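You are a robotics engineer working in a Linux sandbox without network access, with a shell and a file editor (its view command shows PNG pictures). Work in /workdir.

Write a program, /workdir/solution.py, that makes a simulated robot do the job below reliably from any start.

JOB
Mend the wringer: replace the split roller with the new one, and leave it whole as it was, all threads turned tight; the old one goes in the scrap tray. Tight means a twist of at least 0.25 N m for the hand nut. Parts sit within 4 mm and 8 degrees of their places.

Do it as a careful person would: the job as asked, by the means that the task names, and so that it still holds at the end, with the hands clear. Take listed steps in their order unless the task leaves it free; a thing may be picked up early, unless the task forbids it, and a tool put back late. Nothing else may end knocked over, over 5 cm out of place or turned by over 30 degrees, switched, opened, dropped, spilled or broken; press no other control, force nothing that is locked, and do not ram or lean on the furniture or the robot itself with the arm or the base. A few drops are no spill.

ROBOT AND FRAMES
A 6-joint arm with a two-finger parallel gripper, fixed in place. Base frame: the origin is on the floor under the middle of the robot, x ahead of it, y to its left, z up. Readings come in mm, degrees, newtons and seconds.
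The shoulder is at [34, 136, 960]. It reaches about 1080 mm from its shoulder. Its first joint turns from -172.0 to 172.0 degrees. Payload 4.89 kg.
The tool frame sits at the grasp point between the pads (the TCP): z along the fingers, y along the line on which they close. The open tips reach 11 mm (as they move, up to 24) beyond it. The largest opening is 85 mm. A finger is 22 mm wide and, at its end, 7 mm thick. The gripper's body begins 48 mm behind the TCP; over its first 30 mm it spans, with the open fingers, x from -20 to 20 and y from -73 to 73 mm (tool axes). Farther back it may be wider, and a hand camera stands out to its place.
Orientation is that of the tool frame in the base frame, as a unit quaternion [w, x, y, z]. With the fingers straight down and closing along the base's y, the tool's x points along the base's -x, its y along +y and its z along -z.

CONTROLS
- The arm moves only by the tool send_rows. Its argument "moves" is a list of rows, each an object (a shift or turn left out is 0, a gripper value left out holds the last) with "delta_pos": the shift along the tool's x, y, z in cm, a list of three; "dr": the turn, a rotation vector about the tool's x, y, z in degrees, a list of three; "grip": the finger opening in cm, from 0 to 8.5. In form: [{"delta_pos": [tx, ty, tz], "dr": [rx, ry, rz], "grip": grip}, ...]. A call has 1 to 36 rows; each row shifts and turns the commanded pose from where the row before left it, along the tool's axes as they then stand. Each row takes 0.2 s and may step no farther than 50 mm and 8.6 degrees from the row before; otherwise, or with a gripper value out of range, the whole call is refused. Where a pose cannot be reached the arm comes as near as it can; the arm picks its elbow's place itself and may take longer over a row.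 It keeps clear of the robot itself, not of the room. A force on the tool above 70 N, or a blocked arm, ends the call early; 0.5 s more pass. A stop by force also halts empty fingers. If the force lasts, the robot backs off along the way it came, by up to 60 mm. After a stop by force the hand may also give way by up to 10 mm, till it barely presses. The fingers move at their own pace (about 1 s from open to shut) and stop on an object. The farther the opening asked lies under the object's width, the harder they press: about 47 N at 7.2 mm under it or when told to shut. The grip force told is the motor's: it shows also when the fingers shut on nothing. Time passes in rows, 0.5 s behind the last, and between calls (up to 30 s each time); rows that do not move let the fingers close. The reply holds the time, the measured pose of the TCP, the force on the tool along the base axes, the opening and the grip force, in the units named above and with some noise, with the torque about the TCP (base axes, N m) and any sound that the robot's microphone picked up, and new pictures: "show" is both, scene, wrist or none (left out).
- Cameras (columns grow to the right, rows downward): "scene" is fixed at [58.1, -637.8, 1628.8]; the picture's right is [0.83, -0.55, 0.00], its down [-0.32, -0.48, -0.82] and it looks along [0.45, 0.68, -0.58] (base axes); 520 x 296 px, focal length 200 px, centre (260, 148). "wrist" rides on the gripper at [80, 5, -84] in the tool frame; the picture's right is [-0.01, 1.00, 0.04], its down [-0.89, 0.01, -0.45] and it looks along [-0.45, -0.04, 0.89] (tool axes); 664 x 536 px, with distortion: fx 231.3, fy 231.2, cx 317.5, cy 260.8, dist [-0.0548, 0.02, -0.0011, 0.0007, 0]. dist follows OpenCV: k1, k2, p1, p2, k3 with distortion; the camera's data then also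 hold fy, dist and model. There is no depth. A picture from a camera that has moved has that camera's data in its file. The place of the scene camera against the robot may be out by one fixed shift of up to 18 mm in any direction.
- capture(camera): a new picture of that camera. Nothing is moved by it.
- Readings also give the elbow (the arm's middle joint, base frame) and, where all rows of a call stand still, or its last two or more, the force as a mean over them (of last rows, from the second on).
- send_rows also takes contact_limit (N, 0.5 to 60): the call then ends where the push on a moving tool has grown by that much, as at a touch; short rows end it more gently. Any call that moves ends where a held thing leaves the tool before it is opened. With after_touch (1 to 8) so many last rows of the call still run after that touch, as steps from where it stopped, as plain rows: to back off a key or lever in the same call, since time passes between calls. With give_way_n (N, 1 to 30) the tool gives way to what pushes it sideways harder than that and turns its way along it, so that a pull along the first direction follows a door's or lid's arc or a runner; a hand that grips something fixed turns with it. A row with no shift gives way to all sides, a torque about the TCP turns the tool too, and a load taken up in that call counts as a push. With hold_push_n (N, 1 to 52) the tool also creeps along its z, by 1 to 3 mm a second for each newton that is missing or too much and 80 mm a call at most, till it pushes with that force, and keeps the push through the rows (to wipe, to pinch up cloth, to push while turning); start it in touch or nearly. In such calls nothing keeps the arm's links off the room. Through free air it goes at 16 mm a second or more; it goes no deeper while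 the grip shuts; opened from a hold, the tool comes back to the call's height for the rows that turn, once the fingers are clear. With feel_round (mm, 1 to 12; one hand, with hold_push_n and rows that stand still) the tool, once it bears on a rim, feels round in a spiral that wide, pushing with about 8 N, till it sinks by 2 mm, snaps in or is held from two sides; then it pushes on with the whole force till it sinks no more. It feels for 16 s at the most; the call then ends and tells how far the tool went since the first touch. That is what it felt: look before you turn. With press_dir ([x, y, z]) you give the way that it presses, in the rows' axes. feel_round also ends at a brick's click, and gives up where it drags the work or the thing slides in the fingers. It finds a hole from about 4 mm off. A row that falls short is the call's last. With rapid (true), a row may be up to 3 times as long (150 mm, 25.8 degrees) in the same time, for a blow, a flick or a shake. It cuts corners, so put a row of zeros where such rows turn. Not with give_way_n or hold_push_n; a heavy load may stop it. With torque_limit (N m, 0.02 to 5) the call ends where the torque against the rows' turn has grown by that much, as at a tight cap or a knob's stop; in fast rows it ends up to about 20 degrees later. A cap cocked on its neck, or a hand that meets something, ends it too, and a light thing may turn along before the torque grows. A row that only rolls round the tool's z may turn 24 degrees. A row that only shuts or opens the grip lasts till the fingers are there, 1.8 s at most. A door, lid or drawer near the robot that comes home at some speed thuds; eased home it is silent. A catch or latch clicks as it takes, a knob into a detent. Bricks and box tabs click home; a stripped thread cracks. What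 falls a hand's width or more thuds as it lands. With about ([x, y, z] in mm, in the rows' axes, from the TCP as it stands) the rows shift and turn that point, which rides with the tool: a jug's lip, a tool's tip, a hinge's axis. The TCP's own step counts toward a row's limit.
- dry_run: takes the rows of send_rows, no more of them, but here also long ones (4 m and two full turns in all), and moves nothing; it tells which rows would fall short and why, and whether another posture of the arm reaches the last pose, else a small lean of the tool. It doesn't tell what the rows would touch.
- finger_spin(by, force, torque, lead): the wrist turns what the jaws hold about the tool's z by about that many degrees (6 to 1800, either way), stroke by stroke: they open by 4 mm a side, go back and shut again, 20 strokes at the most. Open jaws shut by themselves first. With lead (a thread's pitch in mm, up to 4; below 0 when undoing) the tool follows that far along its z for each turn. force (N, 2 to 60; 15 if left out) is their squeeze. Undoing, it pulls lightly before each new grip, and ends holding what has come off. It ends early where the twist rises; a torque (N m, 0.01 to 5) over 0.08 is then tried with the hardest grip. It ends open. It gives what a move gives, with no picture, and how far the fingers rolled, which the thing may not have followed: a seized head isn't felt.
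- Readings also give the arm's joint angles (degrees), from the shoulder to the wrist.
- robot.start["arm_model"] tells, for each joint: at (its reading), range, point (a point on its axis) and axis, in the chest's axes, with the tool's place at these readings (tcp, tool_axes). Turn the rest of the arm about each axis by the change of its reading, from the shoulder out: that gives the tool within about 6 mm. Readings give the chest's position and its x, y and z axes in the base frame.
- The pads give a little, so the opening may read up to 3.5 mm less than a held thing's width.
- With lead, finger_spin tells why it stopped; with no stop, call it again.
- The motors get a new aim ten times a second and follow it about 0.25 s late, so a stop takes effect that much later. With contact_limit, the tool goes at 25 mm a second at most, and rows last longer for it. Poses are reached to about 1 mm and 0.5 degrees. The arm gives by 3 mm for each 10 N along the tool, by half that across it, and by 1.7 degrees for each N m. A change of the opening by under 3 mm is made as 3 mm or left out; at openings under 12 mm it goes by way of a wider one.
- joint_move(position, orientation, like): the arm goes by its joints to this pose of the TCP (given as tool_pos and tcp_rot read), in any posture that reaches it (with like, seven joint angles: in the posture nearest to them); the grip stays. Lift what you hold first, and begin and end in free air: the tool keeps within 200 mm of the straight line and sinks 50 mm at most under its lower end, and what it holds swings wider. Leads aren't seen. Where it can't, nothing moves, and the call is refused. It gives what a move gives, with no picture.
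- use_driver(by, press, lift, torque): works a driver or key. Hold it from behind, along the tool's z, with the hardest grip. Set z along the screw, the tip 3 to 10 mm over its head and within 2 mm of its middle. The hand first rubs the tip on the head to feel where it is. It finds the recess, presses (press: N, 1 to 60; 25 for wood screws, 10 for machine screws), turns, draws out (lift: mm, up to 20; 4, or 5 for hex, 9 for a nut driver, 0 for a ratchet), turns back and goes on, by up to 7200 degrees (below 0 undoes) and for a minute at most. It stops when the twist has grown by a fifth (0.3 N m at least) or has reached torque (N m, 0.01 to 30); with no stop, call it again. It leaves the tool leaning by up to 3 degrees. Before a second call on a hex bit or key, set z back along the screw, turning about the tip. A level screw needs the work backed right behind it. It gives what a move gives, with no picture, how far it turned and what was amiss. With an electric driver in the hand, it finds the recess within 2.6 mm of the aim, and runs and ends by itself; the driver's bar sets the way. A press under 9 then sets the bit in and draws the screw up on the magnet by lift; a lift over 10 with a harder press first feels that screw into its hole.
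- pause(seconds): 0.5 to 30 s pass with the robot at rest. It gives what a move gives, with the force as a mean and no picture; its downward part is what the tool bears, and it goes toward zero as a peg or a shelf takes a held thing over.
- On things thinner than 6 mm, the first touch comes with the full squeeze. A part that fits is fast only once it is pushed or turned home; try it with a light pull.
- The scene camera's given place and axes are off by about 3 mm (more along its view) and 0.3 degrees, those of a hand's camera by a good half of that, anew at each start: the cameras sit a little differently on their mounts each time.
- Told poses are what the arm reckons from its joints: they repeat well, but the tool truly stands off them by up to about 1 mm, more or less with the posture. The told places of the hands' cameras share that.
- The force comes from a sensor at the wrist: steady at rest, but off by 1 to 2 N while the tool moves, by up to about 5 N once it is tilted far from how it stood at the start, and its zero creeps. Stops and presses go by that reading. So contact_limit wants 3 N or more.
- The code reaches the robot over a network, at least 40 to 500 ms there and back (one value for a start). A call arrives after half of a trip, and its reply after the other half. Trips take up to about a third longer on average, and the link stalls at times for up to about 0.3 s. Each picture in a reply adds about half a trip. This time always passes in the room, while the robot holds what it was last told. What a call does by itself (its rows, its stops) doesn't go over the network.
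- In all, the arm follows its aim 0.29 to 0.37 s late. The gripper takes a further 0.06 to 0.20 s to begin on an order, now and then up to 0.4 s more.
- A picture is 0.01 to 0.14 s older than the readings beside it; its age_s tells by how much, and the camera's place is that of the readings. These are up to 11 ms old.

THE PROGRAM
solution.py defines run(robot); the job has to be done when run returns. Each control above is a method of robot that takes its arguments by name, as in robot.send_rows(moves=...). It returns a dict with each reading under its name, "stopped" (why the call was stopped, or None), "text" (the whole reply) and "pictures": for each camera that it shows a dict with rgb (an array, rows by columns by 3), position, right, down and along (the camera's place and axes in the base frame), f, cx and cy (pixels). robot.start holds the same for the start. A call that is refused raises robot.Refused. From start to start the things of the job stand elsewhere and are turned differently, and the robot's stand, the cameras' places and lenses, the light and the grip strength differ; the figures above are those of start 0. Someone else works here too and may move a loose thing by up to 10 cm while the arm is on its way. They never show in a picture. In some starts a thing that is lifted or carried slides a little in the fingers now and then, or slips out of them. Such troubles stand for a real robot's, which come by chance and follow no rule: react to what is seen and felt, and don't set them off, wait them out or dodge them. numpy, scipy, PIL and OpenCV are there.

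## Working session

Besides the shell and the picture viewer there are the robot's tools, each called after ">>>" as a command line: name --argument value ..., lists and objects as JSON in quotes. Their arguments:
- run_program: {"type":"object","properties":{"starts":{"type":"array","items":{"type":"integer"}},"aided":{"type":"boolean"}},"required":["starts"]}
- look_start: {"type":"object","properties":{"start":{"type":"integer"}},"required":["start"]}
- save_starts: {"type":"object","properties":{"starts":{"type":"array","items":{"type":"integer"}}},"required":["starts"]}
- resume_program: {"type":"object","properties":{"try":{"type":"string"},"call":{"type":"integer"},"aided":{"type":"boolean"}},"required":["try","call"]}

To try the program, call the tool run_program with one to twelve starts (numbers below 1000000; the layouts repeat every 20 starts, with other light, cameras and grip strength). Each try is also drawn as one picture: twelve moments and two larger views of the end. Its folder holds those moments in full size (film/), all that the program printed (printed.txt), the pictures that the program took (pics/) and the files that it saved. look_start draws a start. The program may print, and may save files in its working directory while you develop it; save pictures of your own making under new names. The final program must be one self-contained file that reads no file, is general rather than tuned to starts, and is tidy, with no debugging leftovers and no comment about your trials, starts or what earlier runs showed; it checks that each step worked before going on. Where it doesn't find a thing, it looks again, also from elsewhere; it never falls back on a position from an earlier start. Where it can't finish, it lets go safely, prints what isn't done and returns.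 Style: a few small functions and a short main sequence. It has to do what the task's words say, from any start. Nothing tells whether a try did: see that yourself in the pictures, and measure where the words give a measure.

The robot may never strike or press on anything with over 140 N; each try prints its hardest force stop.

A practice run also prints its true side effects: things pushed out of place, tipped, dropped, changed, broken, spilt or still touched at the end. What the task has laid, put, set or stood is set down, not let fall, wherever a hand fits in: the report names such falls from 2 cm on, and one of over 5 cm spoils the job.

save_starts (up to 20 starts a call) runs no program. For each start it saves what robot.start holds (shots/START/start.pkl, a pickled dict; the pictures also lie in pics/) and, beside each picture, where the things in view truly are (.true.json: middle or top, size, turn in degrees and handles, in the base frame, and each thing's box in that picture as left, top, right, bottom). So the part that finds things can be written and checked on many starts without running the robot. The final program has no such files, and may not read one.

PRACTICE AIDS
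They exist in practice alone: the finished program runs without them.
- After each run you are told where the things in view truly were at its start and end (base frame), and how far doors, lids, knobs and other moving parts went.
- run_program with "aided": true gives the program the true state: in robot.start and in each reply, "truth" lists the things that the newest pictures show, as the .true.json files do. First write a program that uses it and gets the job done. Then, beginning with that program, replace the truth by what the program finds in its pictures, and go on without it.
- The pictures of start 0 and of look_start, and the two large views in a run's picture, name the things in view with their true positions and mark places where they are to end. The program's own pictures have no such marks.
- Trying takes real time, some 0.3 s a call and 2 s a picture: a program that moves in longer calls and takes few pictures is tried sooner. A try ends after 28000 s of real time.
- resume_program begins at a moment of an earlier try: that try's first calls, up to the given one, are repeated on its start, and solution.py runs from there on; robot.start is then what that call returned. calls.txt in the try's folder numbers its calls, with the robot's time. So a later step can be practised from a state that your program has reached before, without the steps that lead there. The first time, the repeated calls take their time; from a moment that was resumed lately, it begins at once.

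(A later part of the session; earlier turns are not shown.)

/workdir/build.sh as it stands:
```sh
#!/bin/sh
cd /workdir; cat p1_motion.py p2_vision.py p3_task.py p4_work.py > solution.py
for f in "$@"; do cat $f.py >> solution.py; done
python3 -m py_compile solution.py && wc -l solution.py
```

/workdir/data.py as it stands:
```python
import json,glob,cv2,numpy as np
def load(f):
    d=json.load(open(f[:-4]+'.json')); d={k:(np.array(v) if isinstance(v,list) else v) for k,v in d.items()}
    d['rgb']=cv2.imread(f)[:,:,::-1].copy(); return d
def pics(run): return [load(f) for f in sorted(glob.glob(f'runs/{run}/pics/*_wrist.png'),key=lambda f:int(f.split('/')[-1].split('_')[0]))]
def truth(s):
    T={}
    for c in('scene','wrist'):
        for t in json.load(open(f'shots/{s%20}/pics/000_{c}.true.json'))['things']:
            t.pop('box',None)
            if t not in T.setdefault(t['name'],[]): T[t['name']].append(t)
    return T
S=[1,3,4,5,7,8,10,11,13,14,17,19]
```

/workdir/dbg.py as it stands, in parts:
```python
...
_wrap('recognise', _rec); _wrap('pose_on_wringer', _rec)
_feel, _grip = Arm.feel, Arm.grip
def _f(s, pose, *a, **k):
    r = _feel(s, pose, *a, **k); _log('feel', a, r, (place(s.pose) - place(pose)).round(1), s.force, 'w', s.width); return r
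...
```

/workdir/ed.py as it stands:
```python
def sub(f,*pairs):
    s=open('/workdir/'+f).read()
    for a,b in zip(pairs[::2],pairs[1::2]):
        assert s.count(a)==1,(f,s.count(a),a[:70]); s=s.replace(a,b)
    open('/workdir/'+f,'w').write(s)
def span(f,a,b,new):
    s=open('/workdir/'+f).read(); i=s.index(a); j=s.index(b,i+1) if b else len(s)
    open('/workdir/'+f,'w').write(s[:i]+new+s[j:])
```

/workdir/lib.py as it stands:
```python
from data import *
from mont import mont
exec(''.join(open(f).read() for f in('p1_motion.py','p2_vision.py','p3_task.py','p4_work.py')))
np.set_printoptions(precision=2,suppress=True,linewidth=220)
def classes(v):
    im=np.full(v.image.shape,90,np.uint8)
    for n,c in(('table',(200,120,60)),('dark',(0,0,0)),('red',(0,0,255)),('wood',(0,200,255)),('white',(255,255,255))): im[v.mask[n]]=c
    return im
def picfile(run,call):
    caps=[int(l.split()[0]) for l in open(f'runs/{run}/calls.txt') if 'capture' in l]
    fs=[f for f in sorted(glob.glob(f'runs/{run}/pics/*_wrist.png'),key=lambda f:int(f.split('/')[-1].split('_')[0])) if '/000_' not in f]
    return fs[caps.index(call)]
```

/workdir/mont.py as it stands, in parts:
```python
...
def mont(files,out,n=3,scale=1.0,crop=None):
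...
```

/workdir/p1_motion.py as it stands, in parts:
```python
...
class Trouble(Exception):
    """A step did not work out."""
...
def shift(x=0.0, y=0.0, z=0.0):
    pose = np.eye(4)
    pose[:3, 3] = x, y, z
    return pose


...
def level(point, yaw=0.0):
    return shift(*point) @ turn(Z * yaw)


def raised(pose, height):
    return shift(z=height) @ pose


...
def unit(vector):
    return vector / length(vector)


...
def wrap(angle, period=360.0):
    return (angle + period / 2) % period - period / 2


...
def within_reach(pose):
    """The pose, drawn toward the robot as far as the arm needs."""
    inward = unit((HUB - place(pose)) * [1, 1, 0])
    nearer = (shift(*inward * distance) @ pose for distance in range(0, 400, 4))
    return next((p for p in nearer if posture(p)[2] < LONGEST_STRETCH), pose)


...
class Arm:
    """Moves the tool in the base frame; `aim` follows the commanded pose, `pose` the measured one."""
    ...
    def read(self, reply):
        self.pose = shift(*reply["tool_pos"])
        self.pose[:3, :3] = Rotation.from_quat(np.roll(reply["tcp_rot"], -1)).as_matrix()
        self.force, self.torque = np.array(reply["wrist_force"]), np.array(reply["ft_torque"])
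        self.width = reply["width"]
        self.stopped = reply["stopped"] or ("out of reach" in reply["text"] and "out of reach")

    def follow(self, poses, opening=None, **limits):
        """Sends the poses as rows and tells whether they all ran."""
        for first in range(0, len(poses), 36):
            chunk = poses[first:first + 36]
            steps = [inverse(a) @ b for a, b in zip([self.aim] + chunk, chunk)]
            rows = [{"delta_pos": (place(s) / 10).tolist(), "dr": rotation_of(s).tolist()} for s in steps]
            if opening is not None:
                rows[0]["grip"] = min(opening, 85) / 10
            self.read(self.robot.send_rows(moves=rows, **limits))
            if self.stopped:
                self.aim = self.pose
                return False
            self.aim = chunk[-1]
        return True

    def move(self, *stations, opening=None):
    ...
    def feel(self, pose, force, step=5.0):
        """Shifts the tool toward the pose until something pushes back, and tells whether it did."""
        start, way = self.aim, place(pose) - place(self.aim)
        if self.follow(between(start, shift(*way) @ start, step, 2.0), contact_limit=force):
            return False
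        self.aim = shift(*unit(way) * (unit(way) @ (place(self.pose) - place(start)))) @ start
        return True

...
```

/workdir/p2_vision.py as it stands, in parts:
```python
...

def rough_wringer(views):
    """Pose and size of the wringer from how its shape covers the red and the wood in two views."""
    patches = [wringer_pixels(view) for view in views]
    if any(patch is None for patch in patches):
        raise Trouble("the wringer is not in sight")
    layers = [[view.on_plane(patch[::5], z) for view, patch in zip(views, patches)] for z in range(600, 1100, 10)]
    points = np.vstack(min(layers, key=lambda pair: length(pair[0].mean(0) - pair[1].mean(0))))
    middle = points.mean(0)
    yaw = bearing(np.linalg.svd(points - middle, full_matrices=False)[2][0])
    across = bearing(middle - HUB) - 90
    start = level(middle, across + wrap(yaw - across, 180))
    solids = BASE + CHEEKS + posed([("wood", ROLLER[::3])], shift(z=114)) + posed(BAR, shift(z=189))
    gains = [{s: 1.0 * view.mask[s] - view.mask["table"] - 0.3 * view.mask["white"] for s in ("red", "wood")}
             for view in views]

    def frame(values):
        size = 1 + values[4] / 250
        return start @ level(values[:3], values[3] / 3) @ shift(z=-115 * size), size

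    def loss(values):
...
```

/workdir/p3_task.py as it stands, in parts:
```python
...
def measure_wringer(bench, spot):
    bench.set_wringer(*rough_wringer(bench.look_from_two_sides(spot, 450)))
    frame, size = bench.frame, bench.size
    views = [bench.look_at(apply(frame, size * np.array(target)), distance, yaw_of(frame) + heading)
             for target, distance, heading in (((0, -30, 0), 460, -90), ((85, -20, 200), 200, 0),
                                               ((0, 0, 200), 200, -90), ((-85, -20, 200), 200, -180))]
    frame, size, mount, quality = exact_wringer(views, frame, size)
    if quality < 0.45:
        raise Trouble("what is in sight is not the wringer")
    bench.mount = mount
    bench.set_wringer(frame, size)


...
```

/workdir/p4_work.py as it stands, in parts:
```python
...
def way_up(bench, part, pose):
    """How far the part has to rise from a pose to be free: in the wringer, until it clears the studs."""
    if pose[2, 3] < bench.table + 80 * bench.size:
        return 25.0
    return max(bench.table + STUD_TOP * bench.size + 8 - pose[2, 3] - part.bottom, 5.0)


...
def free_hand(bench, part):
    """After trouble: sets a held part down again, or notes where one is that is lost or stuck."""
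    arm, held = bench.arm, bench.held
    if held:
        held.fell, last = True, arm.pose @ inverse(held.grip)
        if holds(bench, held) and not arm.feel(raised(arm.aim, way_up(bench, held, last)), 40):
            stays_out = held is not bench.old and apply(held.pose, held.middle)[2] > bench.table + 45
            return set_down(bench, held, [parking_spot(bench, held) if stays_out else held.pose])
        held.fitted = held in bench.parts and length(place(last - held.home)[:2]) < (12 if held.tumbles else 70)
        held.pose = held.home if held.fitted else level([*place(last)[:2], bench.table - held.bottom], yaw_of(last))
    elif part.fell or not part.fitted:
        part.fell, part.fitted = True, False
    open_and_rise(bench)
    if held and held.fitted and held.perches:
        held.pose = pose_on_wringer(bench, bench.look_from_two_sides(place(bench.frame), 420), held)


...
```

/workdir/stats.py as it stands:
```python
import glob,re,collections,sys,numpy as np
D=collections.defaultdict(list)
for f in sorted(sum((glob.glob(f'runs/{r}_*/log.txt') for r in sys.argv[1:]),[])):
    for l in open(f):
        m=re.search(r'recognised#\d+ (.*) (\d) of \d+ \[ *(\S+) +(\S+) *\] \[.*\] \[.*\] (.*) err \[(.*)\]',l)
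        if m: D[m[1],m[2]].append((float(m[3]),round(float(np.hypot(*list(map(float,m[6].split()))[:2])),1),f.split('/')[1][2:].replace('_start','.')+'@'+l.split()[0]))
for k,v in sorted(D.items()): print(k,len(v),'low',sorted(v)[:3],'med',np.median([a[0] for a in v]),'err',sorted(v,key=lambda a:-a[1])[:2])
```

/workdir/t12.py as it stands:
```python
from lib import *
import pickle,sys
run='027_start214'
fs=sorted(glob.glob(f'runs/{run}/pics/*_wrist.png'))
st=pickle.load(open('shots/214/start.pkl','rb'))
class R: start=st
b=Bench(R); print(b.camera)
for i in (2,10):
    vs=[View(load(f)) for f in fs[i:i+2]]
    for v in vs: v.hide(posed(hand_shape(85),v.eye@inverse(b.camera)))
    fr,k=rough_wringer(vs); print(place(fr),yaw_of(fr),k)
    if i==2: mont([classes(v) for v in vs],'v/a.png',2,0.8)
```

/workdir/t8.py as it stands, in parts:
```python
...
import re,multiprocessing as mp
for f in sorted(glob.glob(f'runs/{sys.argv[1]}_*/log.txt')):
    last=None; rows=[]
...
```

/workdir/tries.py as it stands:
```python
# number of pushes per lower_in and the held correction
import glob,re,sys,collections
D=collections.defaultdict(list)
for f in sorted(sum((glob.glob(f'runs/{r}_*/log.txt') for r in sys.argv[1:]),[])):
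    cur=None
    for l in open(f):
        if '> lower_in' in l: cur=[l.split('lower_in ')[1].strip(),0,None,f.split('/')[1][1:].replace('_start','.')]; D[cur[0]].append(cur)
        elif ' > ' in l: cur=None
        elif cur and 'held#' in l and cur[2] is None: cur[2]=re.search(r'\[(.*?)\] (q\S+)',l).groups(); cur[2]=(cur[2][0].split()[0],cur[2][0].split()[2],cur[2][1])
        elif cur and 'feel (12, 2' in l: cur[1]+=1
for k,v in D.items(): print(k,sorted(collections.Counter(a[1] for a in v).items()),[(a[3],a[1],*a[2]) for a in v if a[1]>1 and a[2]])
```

```bash
cd /workdir && grep -c 'out of reach' runs/0{21,22,24,27,33,34}_*/log.txt | grep -v ':0'; grep -h 'out of reach' runs/0{21,22,24,27,33,34}_*/log.txt | cut -c1-170 | head; python3 stats.py 033 034 | cut -c1-230; grep -h 'tq before' runs/03[34]_*/log.txt | awk '{print $NF}' | sort -n | awk '$1>0.25' | sed -n '1,4p;$p' | tr '\n' ' '; grep -h exact runs/0{27,33,34}_*/log.txt | awk '{print $NF}' | sort | head -6 | tr '\n' ' '
```

```text
runs/021_start101/log.txt:2
runs/021_start113/log.txt:2
runs/021_start116/log.txt:2
runs/022_start1/log.txt:2
runs/022_start3/log.txt:2
runs/022_start4/log.txt:6
runs/022_start8/log.txt:2
runs/024_start0/log.txt:2
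runs/024_start13/log.txt:2
runs/024_start2/log.txt:2
runs/024_start4/log.txt:2
runs/024_start7/log.txt:2
runs/024_start9/log.txt:2
runs/027_start208/log.txt:2
runs/027_start214/log.txt:2
runs/027_start215/log.txt:2
runs/033_start329/log.txt:2
runs/033_start361/log.txt:2
runs/033_start375/log.txt:2
runs/033_start395/log.txt:2
runs/033_start396/log.txt:2
runs/034_start2/log.txt:2
runs/034_start9/log.txt:2
 377  875  TEXT out of reach, approached as far as the arm can: row 2 (row 2: joint 3 at its end (1 is at the shoulder); short by 21.0 mm and 0.0 degrees)
 377  875  post a move was stopped (out of reach)
 373  882  TEXT out of reach, approached as far as the arm can: row 2 (row 2: joint 3 at its end (1 is at the shoulder); short by 28.0 mm and 0.0 degrees)
 373  882  post a move was stopped (out of reach)
 431  950  TEXT out of reach, approached as far as the arm can: row 2 (row 2: joint 3 at its end (1 is at the shoulder); short by 18.0 mm and 0.0 degrees)
 431  950  post a move was stopped (out of reach)
 449 1241  TEXT out of reach, approached as far as the arm can: row 2 (row 2: joint 3 at its end (1 is at the shoulder); short by 21.0 mm and 0.0 degrees)
 449 1241  post a move was stopped (out of reach)
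 579 1489  TEXT out of reach, approached as far as the arm can: row 2 (row 2: joint 3 at its end (1 is at the shoulder); short by 21.0 mm and 0.0 degrees)
 579 1489  post a move was stopped (out of reach)
('bearing block', '1') 41 low [(1.63, 0.4, '4.12@234'), (1.64, 1.0, '4.5@236'), (1.66, 0.2, '3.316@201')] med 1.74 err [(1.66, 2.3, '3.344@228'), (1.66, 2.3, '4.17@256')]
('bearing block', '2') 4 low [(1.64, 1.6, '3.329@237'), (1.81, 0.4, '3.366@280'), (1.83, 20.8, '3.366@262')] med 1.82 err [(1.83, 21.9, '3.366@237'), (1.83, 20.8, '3.366@262')]
('bearing block', '3') 4 low [(1.65, 1.6, '3.329@239'), (1.79, 0.1, '3.366@282'), (1.8, 22.1, '3.366@245')] med 1.795 err [(1.8, 22.1, '3.366@245'), (1.81, 21.4, '3.366@264')]
('hand nut', '1') 38 low [(1.8, 0.6, '3.316@261'), (1.86, 0.6, '3.396@350'), (1.87, 0.7, '4.5@279')] med 1.94 err [(1.93, 1.8, '3.344@261'), (1.96, 1.7, '3.329@266')]
('hand nut', '2') 6 low [(1.3, 7.5, '3.361@302'), (1.5, 7.8, '3.361@284'), (1.7, 0.9, '3.361@323')] med 1.725 err [(1.84, 54.1, '3.361@244'), (1.5, 7.8, '3.361@284')]
('hand nut', '3') 5 low [(1.48, 7.7, '3.361@306'), (1.53, 7.5, '3.361@286'), (1.82, 0.8, '3.361@268')] med 1.82 err [(1.82, 54.0, '3.361@250'), (1.48, 7.7, '3.361@306')]
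('new roller', '1') 22 low [(1.68, 1.1, '3.361@164'), (1.85, 1.2, '3.396@256'), (1.86, 1.1, '3.396@180')] med 1.915 err [(1.96, 3.3, '4.214@197'), (1.96, 3.2, '3.214@184')]
('new roller', '2') 32 low [(1.13, 0.7, '4.12@194'), (1.14, 0.3, '4.11@197'), (1.54, 0.5, '4.5@190')] med 1.89 err [(1.9, 3.0, '3.375@185'), (1.84, 2.4, '4.2@190')]
('new roller', '3') 3 low [(1.88, 2.0, '3.375@189'), (1.89, 0.8, '4.11@181'), (1.92, 0.6, '4.17@213')] med 1.89 err [(1.88, 2.0, '3.375@189'), (1.89, 0.8, '4.11@181')]
('scrap tray', '2') 63 low [(1.45, 3.1, '4.11@148'), (1.69, 2.3, '3.366@158'), (1.7, 1.1, '3.395@145')] med 1.83 err [(1.85, 5.4, '4.2@171'), (1.77, 3.7, '4.5@171')]
('split roller', '2') 22 low [(1.74, 0.7, '3.214@174'), (1.77, 4.4, '4.17@164'), (1.82, 1.5, '4.2@158')] med 1.9 err [(1.77, 4.4, '4.17@164'), (1.89, 2.5, '3.375@164')]
('spring', '2') 11 low [(1.43, 14.8, '3.366@367'), (1.43, 15.1, '3.366@436'), (1.49, 13.7, '3.366@405')] med 1.58 err [(1.6, 15.7, '3.366@348'), (1.58, 15.1, '3.366@424')]
('spring', '3') 10 low [(1.41, 13.8, '3.366@407'), (1.43, 15.8, '3.366@369'), (1.49, 14.9, '3.366@350')] med 1.49 err [(1.57, 15.9, '3.366@313'), (1.43, 15.8, '3.366@369')]
('top bar', '1') 20 low [(1.85, 1.8, '4.214@251'), (1.86, 1.1, '3.214@241'), (1.9, 0.4, '4.17@270')] med 1.92 err [(1.92, 2.2, '3.344@242'), (1.85, 1.8, '4.214@251')]
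('top bar', '2') 7 low [(0.52, 2.4, '4.9@244'), (1.63, 0.3, '4.5@114'), (1.78, 0.6, '4.0@122')] med 1.79 err [(0.52, 2.4, '4.9@244'), (1.87, 2.3, '4.0@104')]
('top bar', '3') 3 low [(1.8, 0.7, '3.395@258'), (1.84, 0.4, '4.11@262'), (1.88, 0.9, '3.396@324')] med 1.84 err [(1.88, 0.9, '3.396@324'), (1.8, 0.7, '3.395@258')]
0.28 0.3 0.32 0.32 0.77 q0.00 q0.05 q0.46 q0.47 q0.49 q0.58 
```

```bash
cd /workdir && for f in runs/0{21,27,33,34}_*/log.txt; do echo "$(grep -m1 exact $f | awk '{print $NF}') $(echo $f | cut -d/ -f2) $(grep 'wringer k' $f | tail -1 | sed 's/  */ /g' | cut -c16-130)"; done | sort | head -9; cat > twist.py <<'E'
import glob,re,sys
out=[]
for f in sorted(sum((glob.glob(f'runs/{r}_*/log.txt') for r in sys.argv[1:]),[])):
    for seg in open(f).read().split('> tighten')[1:]:
        m=re.findall(r'tq before (\S+)',seg)
        if m: out.append((float(m[-1]),f.split('/')[1]))
out.sort(); print(len(out),out[:5],out[-1])
E
python3 twist.py 027 033 034
```

```text
q0.05 027_start214 
q0.46 033_start214 k0.856 top bar err [ 0.2 -0.2 -7.5] yaw 0.4 expect z -7.7 [ 0.8 -1.1 4.9 -0.2 0.3 -0.1]
q0.47 034_start214 k0.855 top bar err [ 0.1 -0.2 -7.5] yaw 0.4 expect z -7.7 [ 0.9 -1.2 4.8 -0.2 0.3 -0.2]
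q0.49 033_start344 k0.994 top bar err [-0.8 1. -8. ] yaw 0.3 expect z -8.9 [ 1.1 -0.6 0.3 -0.2 0.3 -0.1]
q0.58 027_start200 k0.998 expect z -9.0 [ 1.7 0.6 2.8 0. 0.4 -0.1]
q0.60 021_start113 k1.080 top bar err [ 0.2 0.6 -9.4] yaw -0.1 expect z -9.7 [ 1.4 -0. 2.4 -0.2 0.2 0.1]
q0.60 034_start12 k0.965 top bar err [ 0.7 -0.2 -8.6] yaw -0.1 expect z -8.7 [ 1.7 0.6 1. -0. 0.2 -0.1]
q0.61 027_start202 k1.038 expect z -9.3 [ 1.9 0.3 -1.4 0.1 0.1 -0.1]
q0.63 027_start205 k0.927 expect z -8.3 [ 1.7 -1.3 1.7 -0. 0.1 -0. ]
57 [(0.42, '034_start323'), (0.46, '027_start205'), (0.46, '027_start207'), (0.46, '033_start361'), (0.46, '033_start395')] (0.68, '027_start202')
```

```bash
cd /workdir && python3 - <<'E'
from ed import *
sub('p3_task.py','if quality < 0.45:','if quality < 0.3:')
sub('p1_motion.py','''            return False
        self.aim = shift(*unit(way)''','''            return False
        if self.stopped == "out of reach":
            raise Trouble("a place is out of reach")
        self.aim = shift(*unit(way)''')
sub('p4_work.py','not arm.feel(raised(arm.aim, way_up(bench, held, last)), 40):','not arm.feel(within_reach(raised(arm.aim, way_up(bench, held, last))), 40):')
E
./build.sh; cat > lint.py <<'E'
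import ast,re,collections
s=open('solution.py').read(); t=ast.parse(s)
names=collections.Counter(re.findall(r'[A-Za-z_]\w*',s))
for n in ast.walk(t):
    if isinstance(n,(ast.FunctionDef,ast.ClassDef)) and names[n.name]<2: print('unused',n.name)
    if isinstance(n,ast.Name) and isinstance(n.ctx,ast.Store) and names[n.id]<2: print('unused',n.id)
    if isinstance(n,ast.Attribute) and isinstance(n.ctx,ast.Store) and len(re.findall(r'\.'+n.attr+r'\b',s))<2: print('unused attr',n.attr)
    if isinstance(n,ast.alias) and names[(n.asname or n.name)]<2: print('unused import',n.name)
    if isinstance(n,ast.FunctionDef):
        loads={m.id for m in ast.walk(n) if isinstance(m,ast.Name) and isinstance(m.ctx,ast.Load)}
        st={m.id for m in ast.walk(n) if isinstance(m,ast.Name) and isinstance(m.ctx,ast.Store)}|{a.arg for a in n.args.args}
        if st-loads-{'_','self'}: print(n.name,st-loads-{'_','self'})
        if n.end_lineno-n.lineno>22: print('long',n.name,n.end_lineno-n.lineno)
print([i+1 for i,l in enumerate(s.splitlines()) if len(l)>120], re.findall(r'truth|open\(|start \d|trial',s))
E
python3 lint.py
```

```text
1308 solution.py
long rough_wringer 35
unused __post_init__
unused attr force
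[] []
```

```bash
cd /workdir && python3 - <<'E'
from ed import *
sub('p1_motion.py','''        self.force, self.torque = np.array(reply["wrist_force"]), np.array(reply["ft_torque"])
        self.width = reply["width"]
''','''        self.width, self.torque = reply["width"], reply["ft_torque"]
''')
sub('dbg.py','''_feel, _grip = Arm.feel, Arm.grip
''','''_feel, _grip, _read = Arm.feel, Arm.grip, Arm.read
def _rd(s, reply): _read(s, reply); s.force = np.array(reply['wrist_force'])
Arm.read = _rd
''')
sub('p2_vision.py','''def rough_wringer(views):
    """Pose and size of the wringer from how its shape covers the red and the wood in two views."""
''','''def middle_of_wringer(views):
    """Where the wringer's patches in two views meet, turned along them with its front toward the robot."""
''','''    start = level(middle, across + wrap(yaw - across, 180))
''','''    return level(middle, across + wrap(yaw - across, 180))


def rough_wringer(views):
    """Pose and size of the wringer from how its shape covers the red and the wood in two views."""
    start = middle_of_wringer(views)
''')
E
./build.sh; python3 lint.py; python3 t12.py | tail -2; mkdir -p bak4; cp p?_*.py solution.py bak4/
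```

```text
1312 solution.py
long rough_wringer 27
unused __post_init__
[] []
[ 515.9  -533.06  689.26] -139.10055479250025 0.8429424547856221
[ 515.64 -532.33  691.5 ] -139.18684993794642 0.8406616434602623
```

>>> run_program --starts '[500,501,502,503,504,505,506,507,508,509]'

```text
start 500: the program ran to its end; ended at 805 s after 342 calls; force stops 0; side effects: none; picture: runs/036_start500/film.png
truly, at the start (base frame, mm): new roller middle [656.0, 513.0, 806.0], turned 0.0 degrees; bearing block middle [747.0, 347.0, 920.0], turned -80.0 degrees; pressure spring middle [747.0, 347.0, 949.0], turned -80.0 degrees; bearing block middle [789.0, 101.0, 920.0], turned -80.0 degrees; pressure spring middle [789.0, 101.0, 949.0], turned -80.0 degrees; top bar middle [768.0, 224.0, 975.0], turned -80.0 degrees; hand nut middle [723.0, 343.0, 995.0], turned 120.0 degrees; hand nut middle [813.0, 105.0, 993.0], turned -80.0 degrees; split roller middle [768.0, 224.0, 891.0], turned -80.0 degrees; wring scrap top [740.0, -139.0, 781.0], turned -88.0 degrees
truly, at the end (base frame, mm): new roller middle [767.0, 223.0, 891.0], turned -80.0 degrees; bearing block middle [788.0, 101.0, 920.0], turned -80.0 degrees; top bar middle [769.0, 224.0, 974.0], turned -81.0 degrees; hand nut middle [723.0, 343.0, 993.0], turned -171.0 degrees; hand nut middle [813.0, 105.0, 993.0], turned -27.0 degrees; split roller middle [745.0, -138.0, 802.0], turned 3.0 degrees; wring scrap top [740.0, -139.0, 781.0], turned -88.0 degrees; wringer crank middle [770.0, 211.0, 846.0], turned to 0.0 degrees (shut 0.0, open 360.0); scrap tray middle [740.0, -139.0, 792.0], turned -88.0 degrees
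truly, parts that move: wringer crank turns from 0 (shut) to 360 (open) degrees: 0 at the start, 0 to 0 on the way, 0 at the end
The wringer is mended.

start 501: the program ran to its end; ended at 826 s after 352 calls; force stops 0; side effects: none; picture: runs/036_start501/film.png
truly, at the start (base frame, mm): new roller middle [788.0, -407.0, 716.0], turned 124.0 degrees; bearing block middle [764.0, -468.0, 822.0], turned -126.0 degrees; pressure spring middle [764.0, -468.0, 847.0], turned -126.0 degrees; bearing block middle [637.0, -644.0, 822.0], turned -126.0 degrees; top bar middle [700.0, -556.0, 869.0], turned -126.0 degrees; hand nut middle [746.0, -455.0, 886.0], turned -157.0 degrees; split roller middle [700.0, -556.0, 797.0], turned -126.0 degrees; wring scrap top [542.0, -889.0, 701.0], turned -140.0 degrees
truly, at the end (base frame, mm): new roller middle [700.0, -557.0, 797.0], turned 54.0 degrees; bearing block middle [764.0, -468.0, 822.0], turned -126.0 degrees; bearing block middle [637.0, -645.0, 822.0], turned -126.0 degrees; pressure spring middle [638.0, -645.0, 847.0], turned -125.0 degrees; top bar middle [701.0, -556.0, 869.0], turned -126.0 degrees; hand nut middle [746.0, -455.0, 886.0], turned -143.0 degrees; hand nut middle [655.0, -657.0, 885.0], turned 140.0 degrees; split roller middle [551.0, -877.0, 719.0], turned 130.0 degrees; wring scrap top [543.0, -890.0, 701.0], turned -140.0 degrees; wringer crank middle [694.0, -565.0, 758.0], turned to 0.0 degrees (shut 0.0, open 360.0); scrap tray middle [543.0, -890.0, 711.0], turned -140.0 degrees
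truly, parts that move: wringer crank turns from 0 (shut) to 360 (open) degrees: 0 at the start, 0 to 0 on the way, 0 at the end
The wringer is mended.

start 502: the program ran to its end; ended at 846 s after 342 calls; force stops 0; side effects: none; picture: runs/036_start502/film.png
truly, at the start (base frame, mm): new roller middle [760.0, -306.0, 820.0], turned -54.0 degrees; bearing block middle [691.0, -426.0, 938.0], turned -139.0 degrees; bearing block middle [497.0, -598.0, 938.0], turned -139.0 degrees; pressure spring middle [497.0, -598.0, 969.0], turned -139.0 degrees; top bar middle [594.0, -512.0, 995.0], turned -139.0 degrees; hand nut middle [674.0, -407.0, 1015.0], turned 16.0 degrees; hand nut middle [514.0, -617.0, 1016.0], turned -132.0 degrees; split roller middle [594.0, -512.0, 909.0], turned -139.0 degrees; wring scrap top [291.0, -864.0, 794.0], turned -111.0 degrees
truly, at the end (base frame, mm): new roller middle [593.0, -513.0, 908.0], turned -139.0 degrees; bearing block middle [692.0, -426.0, 938.0], turned -139.0 degrees; bearing block middle [497.0, -598.0, 938.0], turned -139.0 degrees; top bar middle [594.0, -512.0, 995.0], turned -139.0 degrees; hand nut middle [674.0, -407.0, 1015.0], turned 112.0 degrees; hand nut middle [514.0, -617.0, 1015.0], turned 29.0 degrees; split roller middle [297.0, -863.0, 816.0], turned -21.0 degrees; wring scrap top [291.0, -864.0, 794.0], turned -111.0 degrees; wringer crank middle [584.0, -521.0, 862.0], turned to 0.0 degrees (shut 0.0, open 360.0)
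truly, parts that move: wringer crank turns from 0 (shut) to 360 (open) degrees: 0 at the start, 0 to 0 on the way, 0 at the end
The wringer is mended.

start 503: the program ran to its end; ended at 1292 s after 469 calls; force stops 0; side effects: none; picture: runs/036_start503/film.png
truly, at the start (base frame, mm): new roller middle [473.0, -597.0, 736.0], turned -21.0 degrees; bearing block middle [526.0, -691.0, 849.0], turned -148.0 degrees; bearing block middle [329.0, -814.0, 849.0], turned -148.0 degrees; pressure spring middle [329.0, -814.0, 876.0], turned -148.0 degrees; top bar middle [428.0, -753.0, 900.0], turned -148.0 degrees; hand nut middle [514.0, -672.0, 919.0], turned 110.0 degrees; hand nut middle [342.0, -834.0, 918.0], turned -148.0 degrees; split roller middle [428.0, -753.0, 822.0], turned -148.0 degrees; wring scrap top [208.0, -977.0, 720.0], turned -148.0 degrees
truly, at the end (base frame, mm): new roller middle [427.0, -753.0, 822.0], turned 32.0 degrees; bearing block middle [527.0, -691.0, 849.0], turned -148.0 degrees; bearing block middle [329.0, -814.0, 849.0], turned -148.0 degrees; top bar middle [428.0, -754.0, 900.0], turned -148.0 degrees; hand nut middle [514.0, -672.0, 917.0], turned 18.0 degrees; hand nut middle [342.0, -834.0, 917.0], turned -44.0 degrees; split roller middle [202.0, -973.0, 739.0], turned 123.0 degrees; wring scrap top [209.0, -977.0, 720.0], turned -148.0 degrees; wringer crank middle [418.0, -759.0, 781.0], turned to 0.0 degrees (shut 0.0, open 360.0); scrap tray middle [209.0, -977.0, 730.0], turned -148.0 degrees
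truly, parts that move: wringer crank turns from 0 (shut) to 360 (open) degrees: 0 at the start, 0 to 0 on the way, 0 at the end
The wringer is mended.

start 504: the program ran to its end; ended at 938 s after 366 calls; force stops 0; side effects: none; picture: runs/036_start504/film.png
truly, at the start (base frame, mm): new roller middle [502.0, -469.0, 791.0], turned 38.0 degrees; bearing block middle [704.0, -430.0, 913.0], turned -134.0 degrees; bearing block middle [532.0, -609.0, 913.0], turned -134.0 degrees; top bar middle [618.0, -520.0, 967.0], turned -134.0 degrees; hand nut middle [686.0, -413.0, 987.0], turned -103.0 degrees; hand nut middle [550.0, -627.0, 986.0], turned -134.0 degrees; split roller middle [618.0, -520.0, 884.0], turned -134.0 degrees; wring scrap top [403.0, -843.0, 775.0], turned -146.0 degrees
truly, at the end (base frame, mm): new roller middle [617.0, -521.0, 884.0], turned 46.0 degrees; bearing block middle [704.0, -430.0, 913.0], turned -134.0 degrees; bearing block middle [532.0, -610.0, 913.0], turned -134.0 degrees; top bar middle [618.0, -520.0, 967.0], turned -134.0 degrees; hand nut middle [686.0, -413.0, 986.0], turned 118.0 degrees; hand nut middle [550.0, -627.0, 986.0], turned 88.0 degrees; split roller middle [399.0, -837.0, 795.0], turned 124.0 degrees; wring scrap top [403.0, -843.0, 775.0], turned -146.0 degrees; wringer crank middle [609.0, -529.0, 840.0], turned to 0.0 degrees (shut 0.0, open 360.0); scrap tray middle [403.0, -843.0, 785.0], turned -146.0 degrees
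truly, parts that move: wringer crank turns from 0 (shut) to 360 (open) degrees: 0 at the start, 0 to 0 on the way, 0 at the end
The wringer is mended.

start 505: the program ran to its end; ended at 991 s after 363 calls; force stops 0; side effects: none; picture: runs/036_start505/film.png
truly, at the start (base frame, mm): new roller middle [795.0, -99.0, 724.0], turned -124.0 degrees; bearing block middle [614.0, 57.0, 837.0], turned -97.0 degrees; bearing block middle [588.0, -173.0, 837.0], turned -97.0 degrees; pressure spring middle [588.0, -173.0, 864.0], turned -97.0 degrees; top bar middle [601.0, -58.0, 888.0], turned -97.0 degrees; hand nut middle [591.0, 60.0, 905.0], turned -97.0 degrees; hand nut middle [611.0, -176.0, 905.0], turned -97.0 degrees; split roller middle [601.0, -58.0, 810.0], turned -97.0 degrees; wring scrap top [522.0, -358.0, 708.0], turned -67.0 degrees; wringer crank middle [600.0, -70.0, 769.0], turned to 0.0 degrees (shut 0.0, open 360.0)
truly, at the end (base frame, mm): new roller middle [601.0, -60.0, 810.0], turned -97.0 degrees; bearing block middle [614.0, 57.0, 837.0], turned -97.0 degrees; bearing block middle [587.0, -174.0, 837.0], turned -97.0 degrees; top bar middle [602.0, -58.0, 888.0], turned -97.0 degrees; hand nut middle [591.0, 60.0, 905.0], turned 77.0 degrees; hand nut middle [611.0, -176.0, 905.0], turned 50.0 degrees; split roller middle [525.0, -357.0, 728.0], turned 23.0 degrees; wring scrap top [522.0, -358.0, 708.0], turned -67.0 degrees; wringer crank middle [600.0, -70.0, 769.0], turned to 0.0 degrees (shut 0.0, open 360.0); scrap tray middle [522.0, -358.0, 718.0], turned -67.0 degrees
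truly, parts that move: wringer crank turns from 0 (shut) to 360 (open) degrees: 0 at the start, 0 to 0 on the way, 0 at the end
The wringer is mended.

start 506: the program ran to its end; ended at 914 s after 370 calls; force stops 0; side effects: none; picture: runs/036_start506/film.png
truly, at the start (base frame, mm): new roller middle [611.0, -463.0, 745.0], turned -58.0 degrees; bearing block middle [593.0, -590.0, 860.0], turned -149.0 degrees; bearing block middle [392.0, -713.0, 860.0], turned -149.0 degrees; top bar middle [493.0, -651.0, 912.0], turned -149.0 degrees; hand nut middle [581.0, -570.0, 932.0], turned -172.0 degrees; hand nut middle [404.0, -733.0, 930.0], turned -123.0 degrees; split roller middle [493.0, -651.0, 833.0], turned -149.0 degrees; wring scrap top [109.0, -806.0, 729.0], turned -148.0 degrees
truly, at the end (base frame, mm): new roller middle [492.0, -653.0, 833.0], turned -149.0 degrees; bearing block middle [594.0, -590.0, 860.0], turned -149.0 degrees; bearing block middle [391.0, -713.0, 860.0], turned -149.0 degrees; top bar middle [493.0, -651.0, 912.0], turned -149.0 degrees; hand nut middle [581.0, -570.0, 929.0], turned -108.0 degrees; hand nut middle [404.0, -733.0, 929.0], turned -10.0 degrees; split roller middle [113.0, -810.0, 748.0], turned -58.0 degrees; wring scrap top [109.0, -807.0, 729.0], turned -148.0 degrees; wringer crank middle [483.0, -658.0, 790.0], turned to 0.0 degrees (shut 0.0, open 360.0)
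truly, parts that move: wringer crank turns from 0 (shut) to 360 (open) degrees: 0 at the start, 0 to 0 on the way, 0 at the end
The wringer is mended.

start 507: the program ran to its end; ended at 880 s after 355 calls; force stops 0; side effects: none; picture: runs/036_start507/film.png
truly, at the start (base frame, mm): new roller middle [677.0, -405.0, 805.0], turned -67.0 degrees; bearing block middle [418.0, -674.0, 933.0], turned -146.0 degrees; top bar middle [527.0, -601.0, 991.0], turned -146.0 degrees; hand nut middle [621.0, -507.0, 1013.0], turned 132.0 degrees; hand nut middle [432.0, -696.0, 1011.0], turned -24.0 degrees; split roller middle [527.0, -601.0, 903.0], turned -146.0 degrees; wring scrap top [203.0, -816.0, 787.0], turned -163.0 degrees
truly, at the end (base frame, mm): new roller middle [525.0, -602.0, 903.0], turned -146.0 degrees; bearing block middle [417.0, -674.0, 933.0], turned -146.0 degrees; top bar middle [527.0, -601.0, 991.0], turned -146.0 degrees; hand nut middle [621.0, -507.0, 1010.0], turned -115.0 degrees; hand nut middle [432.0, -696.0, 1010.0], turned 118.0 degrees; split roller middle [204.0, -820.0, 809.0], turned -73.0 degrees; wring scrap top [203.0, -816.0, 787.0], turned -163.0 degrees; wringer crank middle [516.0, -609.0, 856.0], turned to 0.0 degrees (shut 0.0, open 360.0)
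truly, parts that move: wringer crank turns from 0 (shut) to 360 (open) degrees: 0 at the start, 0 to 0 on the way, 0 at the end
The wringer is mended.

start 508: the program ran to its end; ended at 1414 s after 519 calls; force stops 0; side effects: none; picture: runs/036_start508/film.png
truly, at the start (base frame, mm): new roller middle [652.0, -530.0, 789.0], turned -25.0 degrees; bearing block middle [633.0, -618.0, 910.0], turned -141.0 degrees; pressure spring middle [633.0, -618.0, 939.0], turned -141.0 degrees; top bar middle [537.0, -695.0, 964.0], turned -141.0 degrees; split roller middle [537.0, -695.0, 881.0], turned -141.0 degrees; wring scrap top [207.0, -851.0, 772.0], turned -159.0 degrees
truly, at the end (base frame, mm): new roller middle [536.0, -696.0, 881.0], turned 39.0 degrees; bearing block middle [633.0, -618.0, 910.0], turned -141.0 degrees; bearing block middle [440.0, -773.0, 910.0], turned -141.0 degrees; top bar middle [537.0, -695.0, 964.0], turned -142.0 degrees; hand nut middle [617.0, -599.0, 982.0], turned -6.0 degrees; hand nut middle [456.0, -791.0, 982.0], turned -144.0 degrees; split roller middle [207.0, -848.0, 793.0], turned -68.0 degrees; wring scrap top [207.0, -852.0, 772.0], turned -159.0 degrees; wringer crank middle [527.0, -703.0, 837.0], turned to 0.0 degrees (shut 0.0, open 360.0); scrap tray middle [207.0, -852.0, 783.0], turned -159.0 degrees
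truly, parts that move: wringer crank turns from 0 (shut) to 360 (open) degrees: 0 at the start, 0 to 0 on the way, 0 at the end
The wringer is mended.

start 509: the program ran to its end; ended at 1059 s after 419 calls; force stops 0; side effects: none; picture: runs/036_start509/film.png
truly, at the start (base frame, mm): new roller middle [564.0, -347.0, 811.0], turned -55.0 degrees; bearing block middle [582.0, -462.0, 932.0], turned -133.0 degrees; pressure spring middle [582.0, -462.0, 961.0], turned -133.0 degrees; top bar middle [497.0, -552.0, 986.0], turned -133.0 degrees; hand nut middle [563.0, -445.0, 1006.0], turned -112.0 degrees; split roller middle [497.0, -552.0, 903.0], turned -133.0 degrees; wring scrap top [292.0, -864.0, 794.0], turned -134.0 degrees
truly, at the end (base frame, mm): new roller middle [496.0, -554.0, 903.0], turned -133.0 degrees; bearing block middle [582.0, -462.0, 932.0], turned -133.0 degrees; bearing block middle [412.0, -643.0, 932.0], turned -133.0 degrees; top bar middle [497.0, -552.0, 986.0], turned -134.0 degrees; hand nut middle [563.0, -445.0, 1005.0], turned 25.0 degrees; hand nut middle [430.0, -660.0, 1005.0], turned -102.0 degrees; split roller middle [300.0, -863.0, 815.0], turned -44.0 degrees; wring scrap top [292.0, -865.0, 794.0], turned -134.0 degrees; wringer crank middle [488.0, -562.0, 859.0], turned to 6.4 degrees (shut 0.0, open 360.0); scrap tray middle [292.0, -865.0, 805.0], turned -134.0 degrees
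truly, parts that move: wringer crank turns from 0 (shut) to 360 (open) degrees: 0 at the start, 0 to 6.5 on the way, 6.4 at the end
Trouble: a move was stopped (stopped in row 5: the held thing left the tool; the commanded pose is now the measured one)
Trouble: a move was stopped (out of reach)
Trouble: the split roller is no longer where it was seen
The wringer is mended.
```

```bash
cd /workdir; ls runs/036_start509/film | head -30; python3 - <<'E'
import cv2,glob
for f in sorted(glob.glob('runs/036_start509/film/*.png'))[-3:]: print(f,cv2.imread(f).shape)
print(cv2.imread('runs/036_start509/film.png').shape)
E
```

```text
00_0s.png
01_44s.png
02_84s.png
03_110s.png
04_158s.png
05_230s.png
06_327s.png
07_466s.png
08_650s.png
09_773s.png
10_907s.png
11_1059s.png
runs/036_start509/film/09_773s.png (400, 640, 3)
runs/036_start509/film/10_907s.png (400, 640, 3)
runs/036_start509/film/11_1059s.png (400, 640, 3)
(1000, 1280, 3)
```

View /workdir/runs/036_start509/film.png

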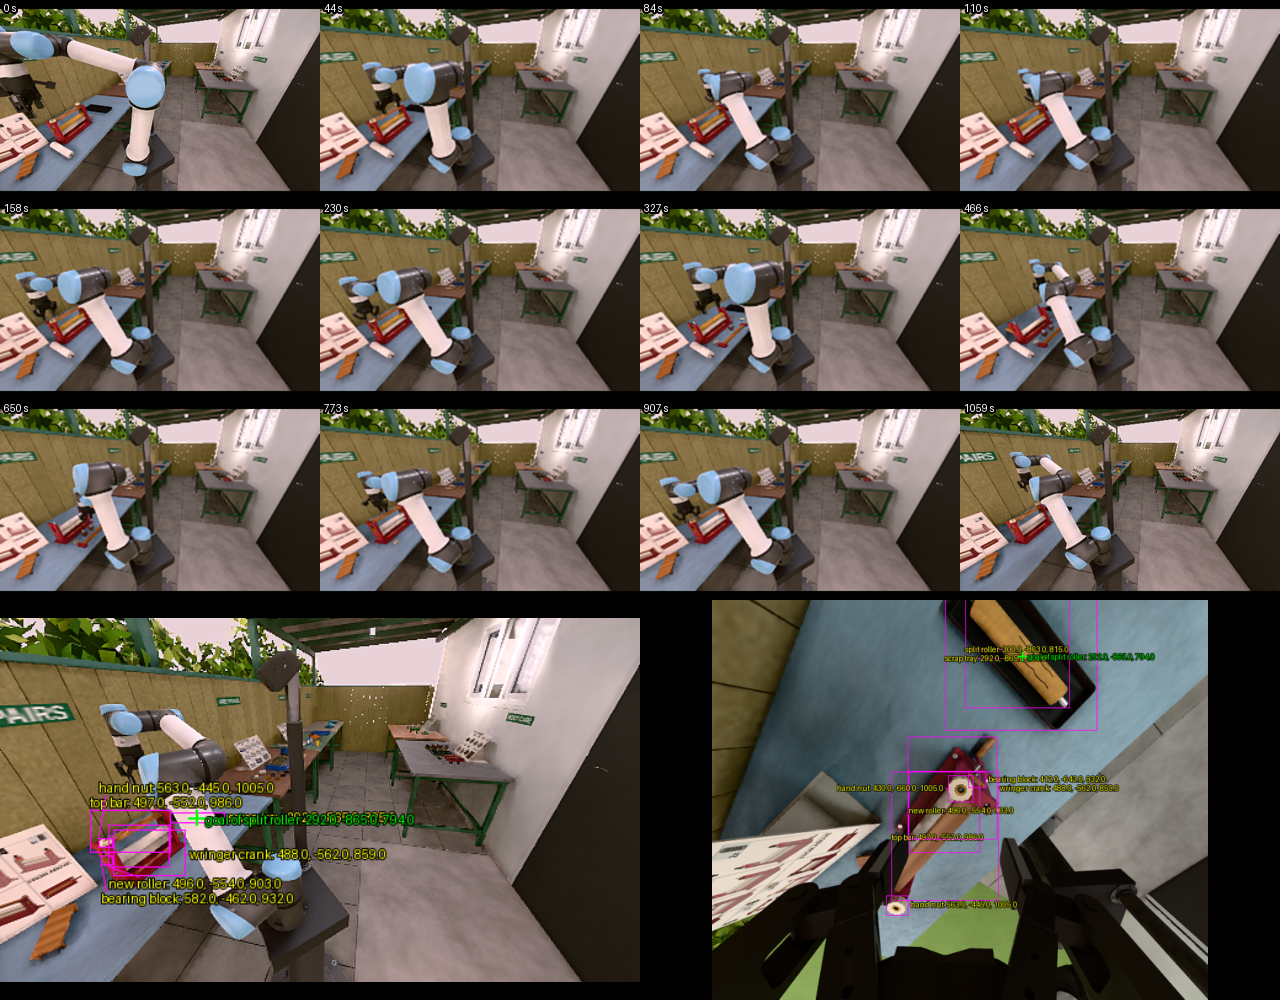

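```bash
cd /workdir && cat > springs.py <<'E'
from lib import *
import sys
ims=[]
for d in sorted(glob.glob(f'runs/{sys.argv[1]}_*')):
    fs=sorted(glob.glob(d+'/pics/*_wrist.png'),key=lambda f:int(f.split('/')[-1].split('_')[0]))
    for i in (-13,-10,-7):
        im=cv2.imread(fs[i])[(0 if i==-7 else 150):(350 if i==-7 else 500),160:510].copy(); cv2.putText(im,d[-3:],(5,30),0,1,(0,255,255),2); ims.append(im)
mont(ims,'v/a.png',6,0.62)
E
python3 springs.py 036
```

```text
(no output)
```

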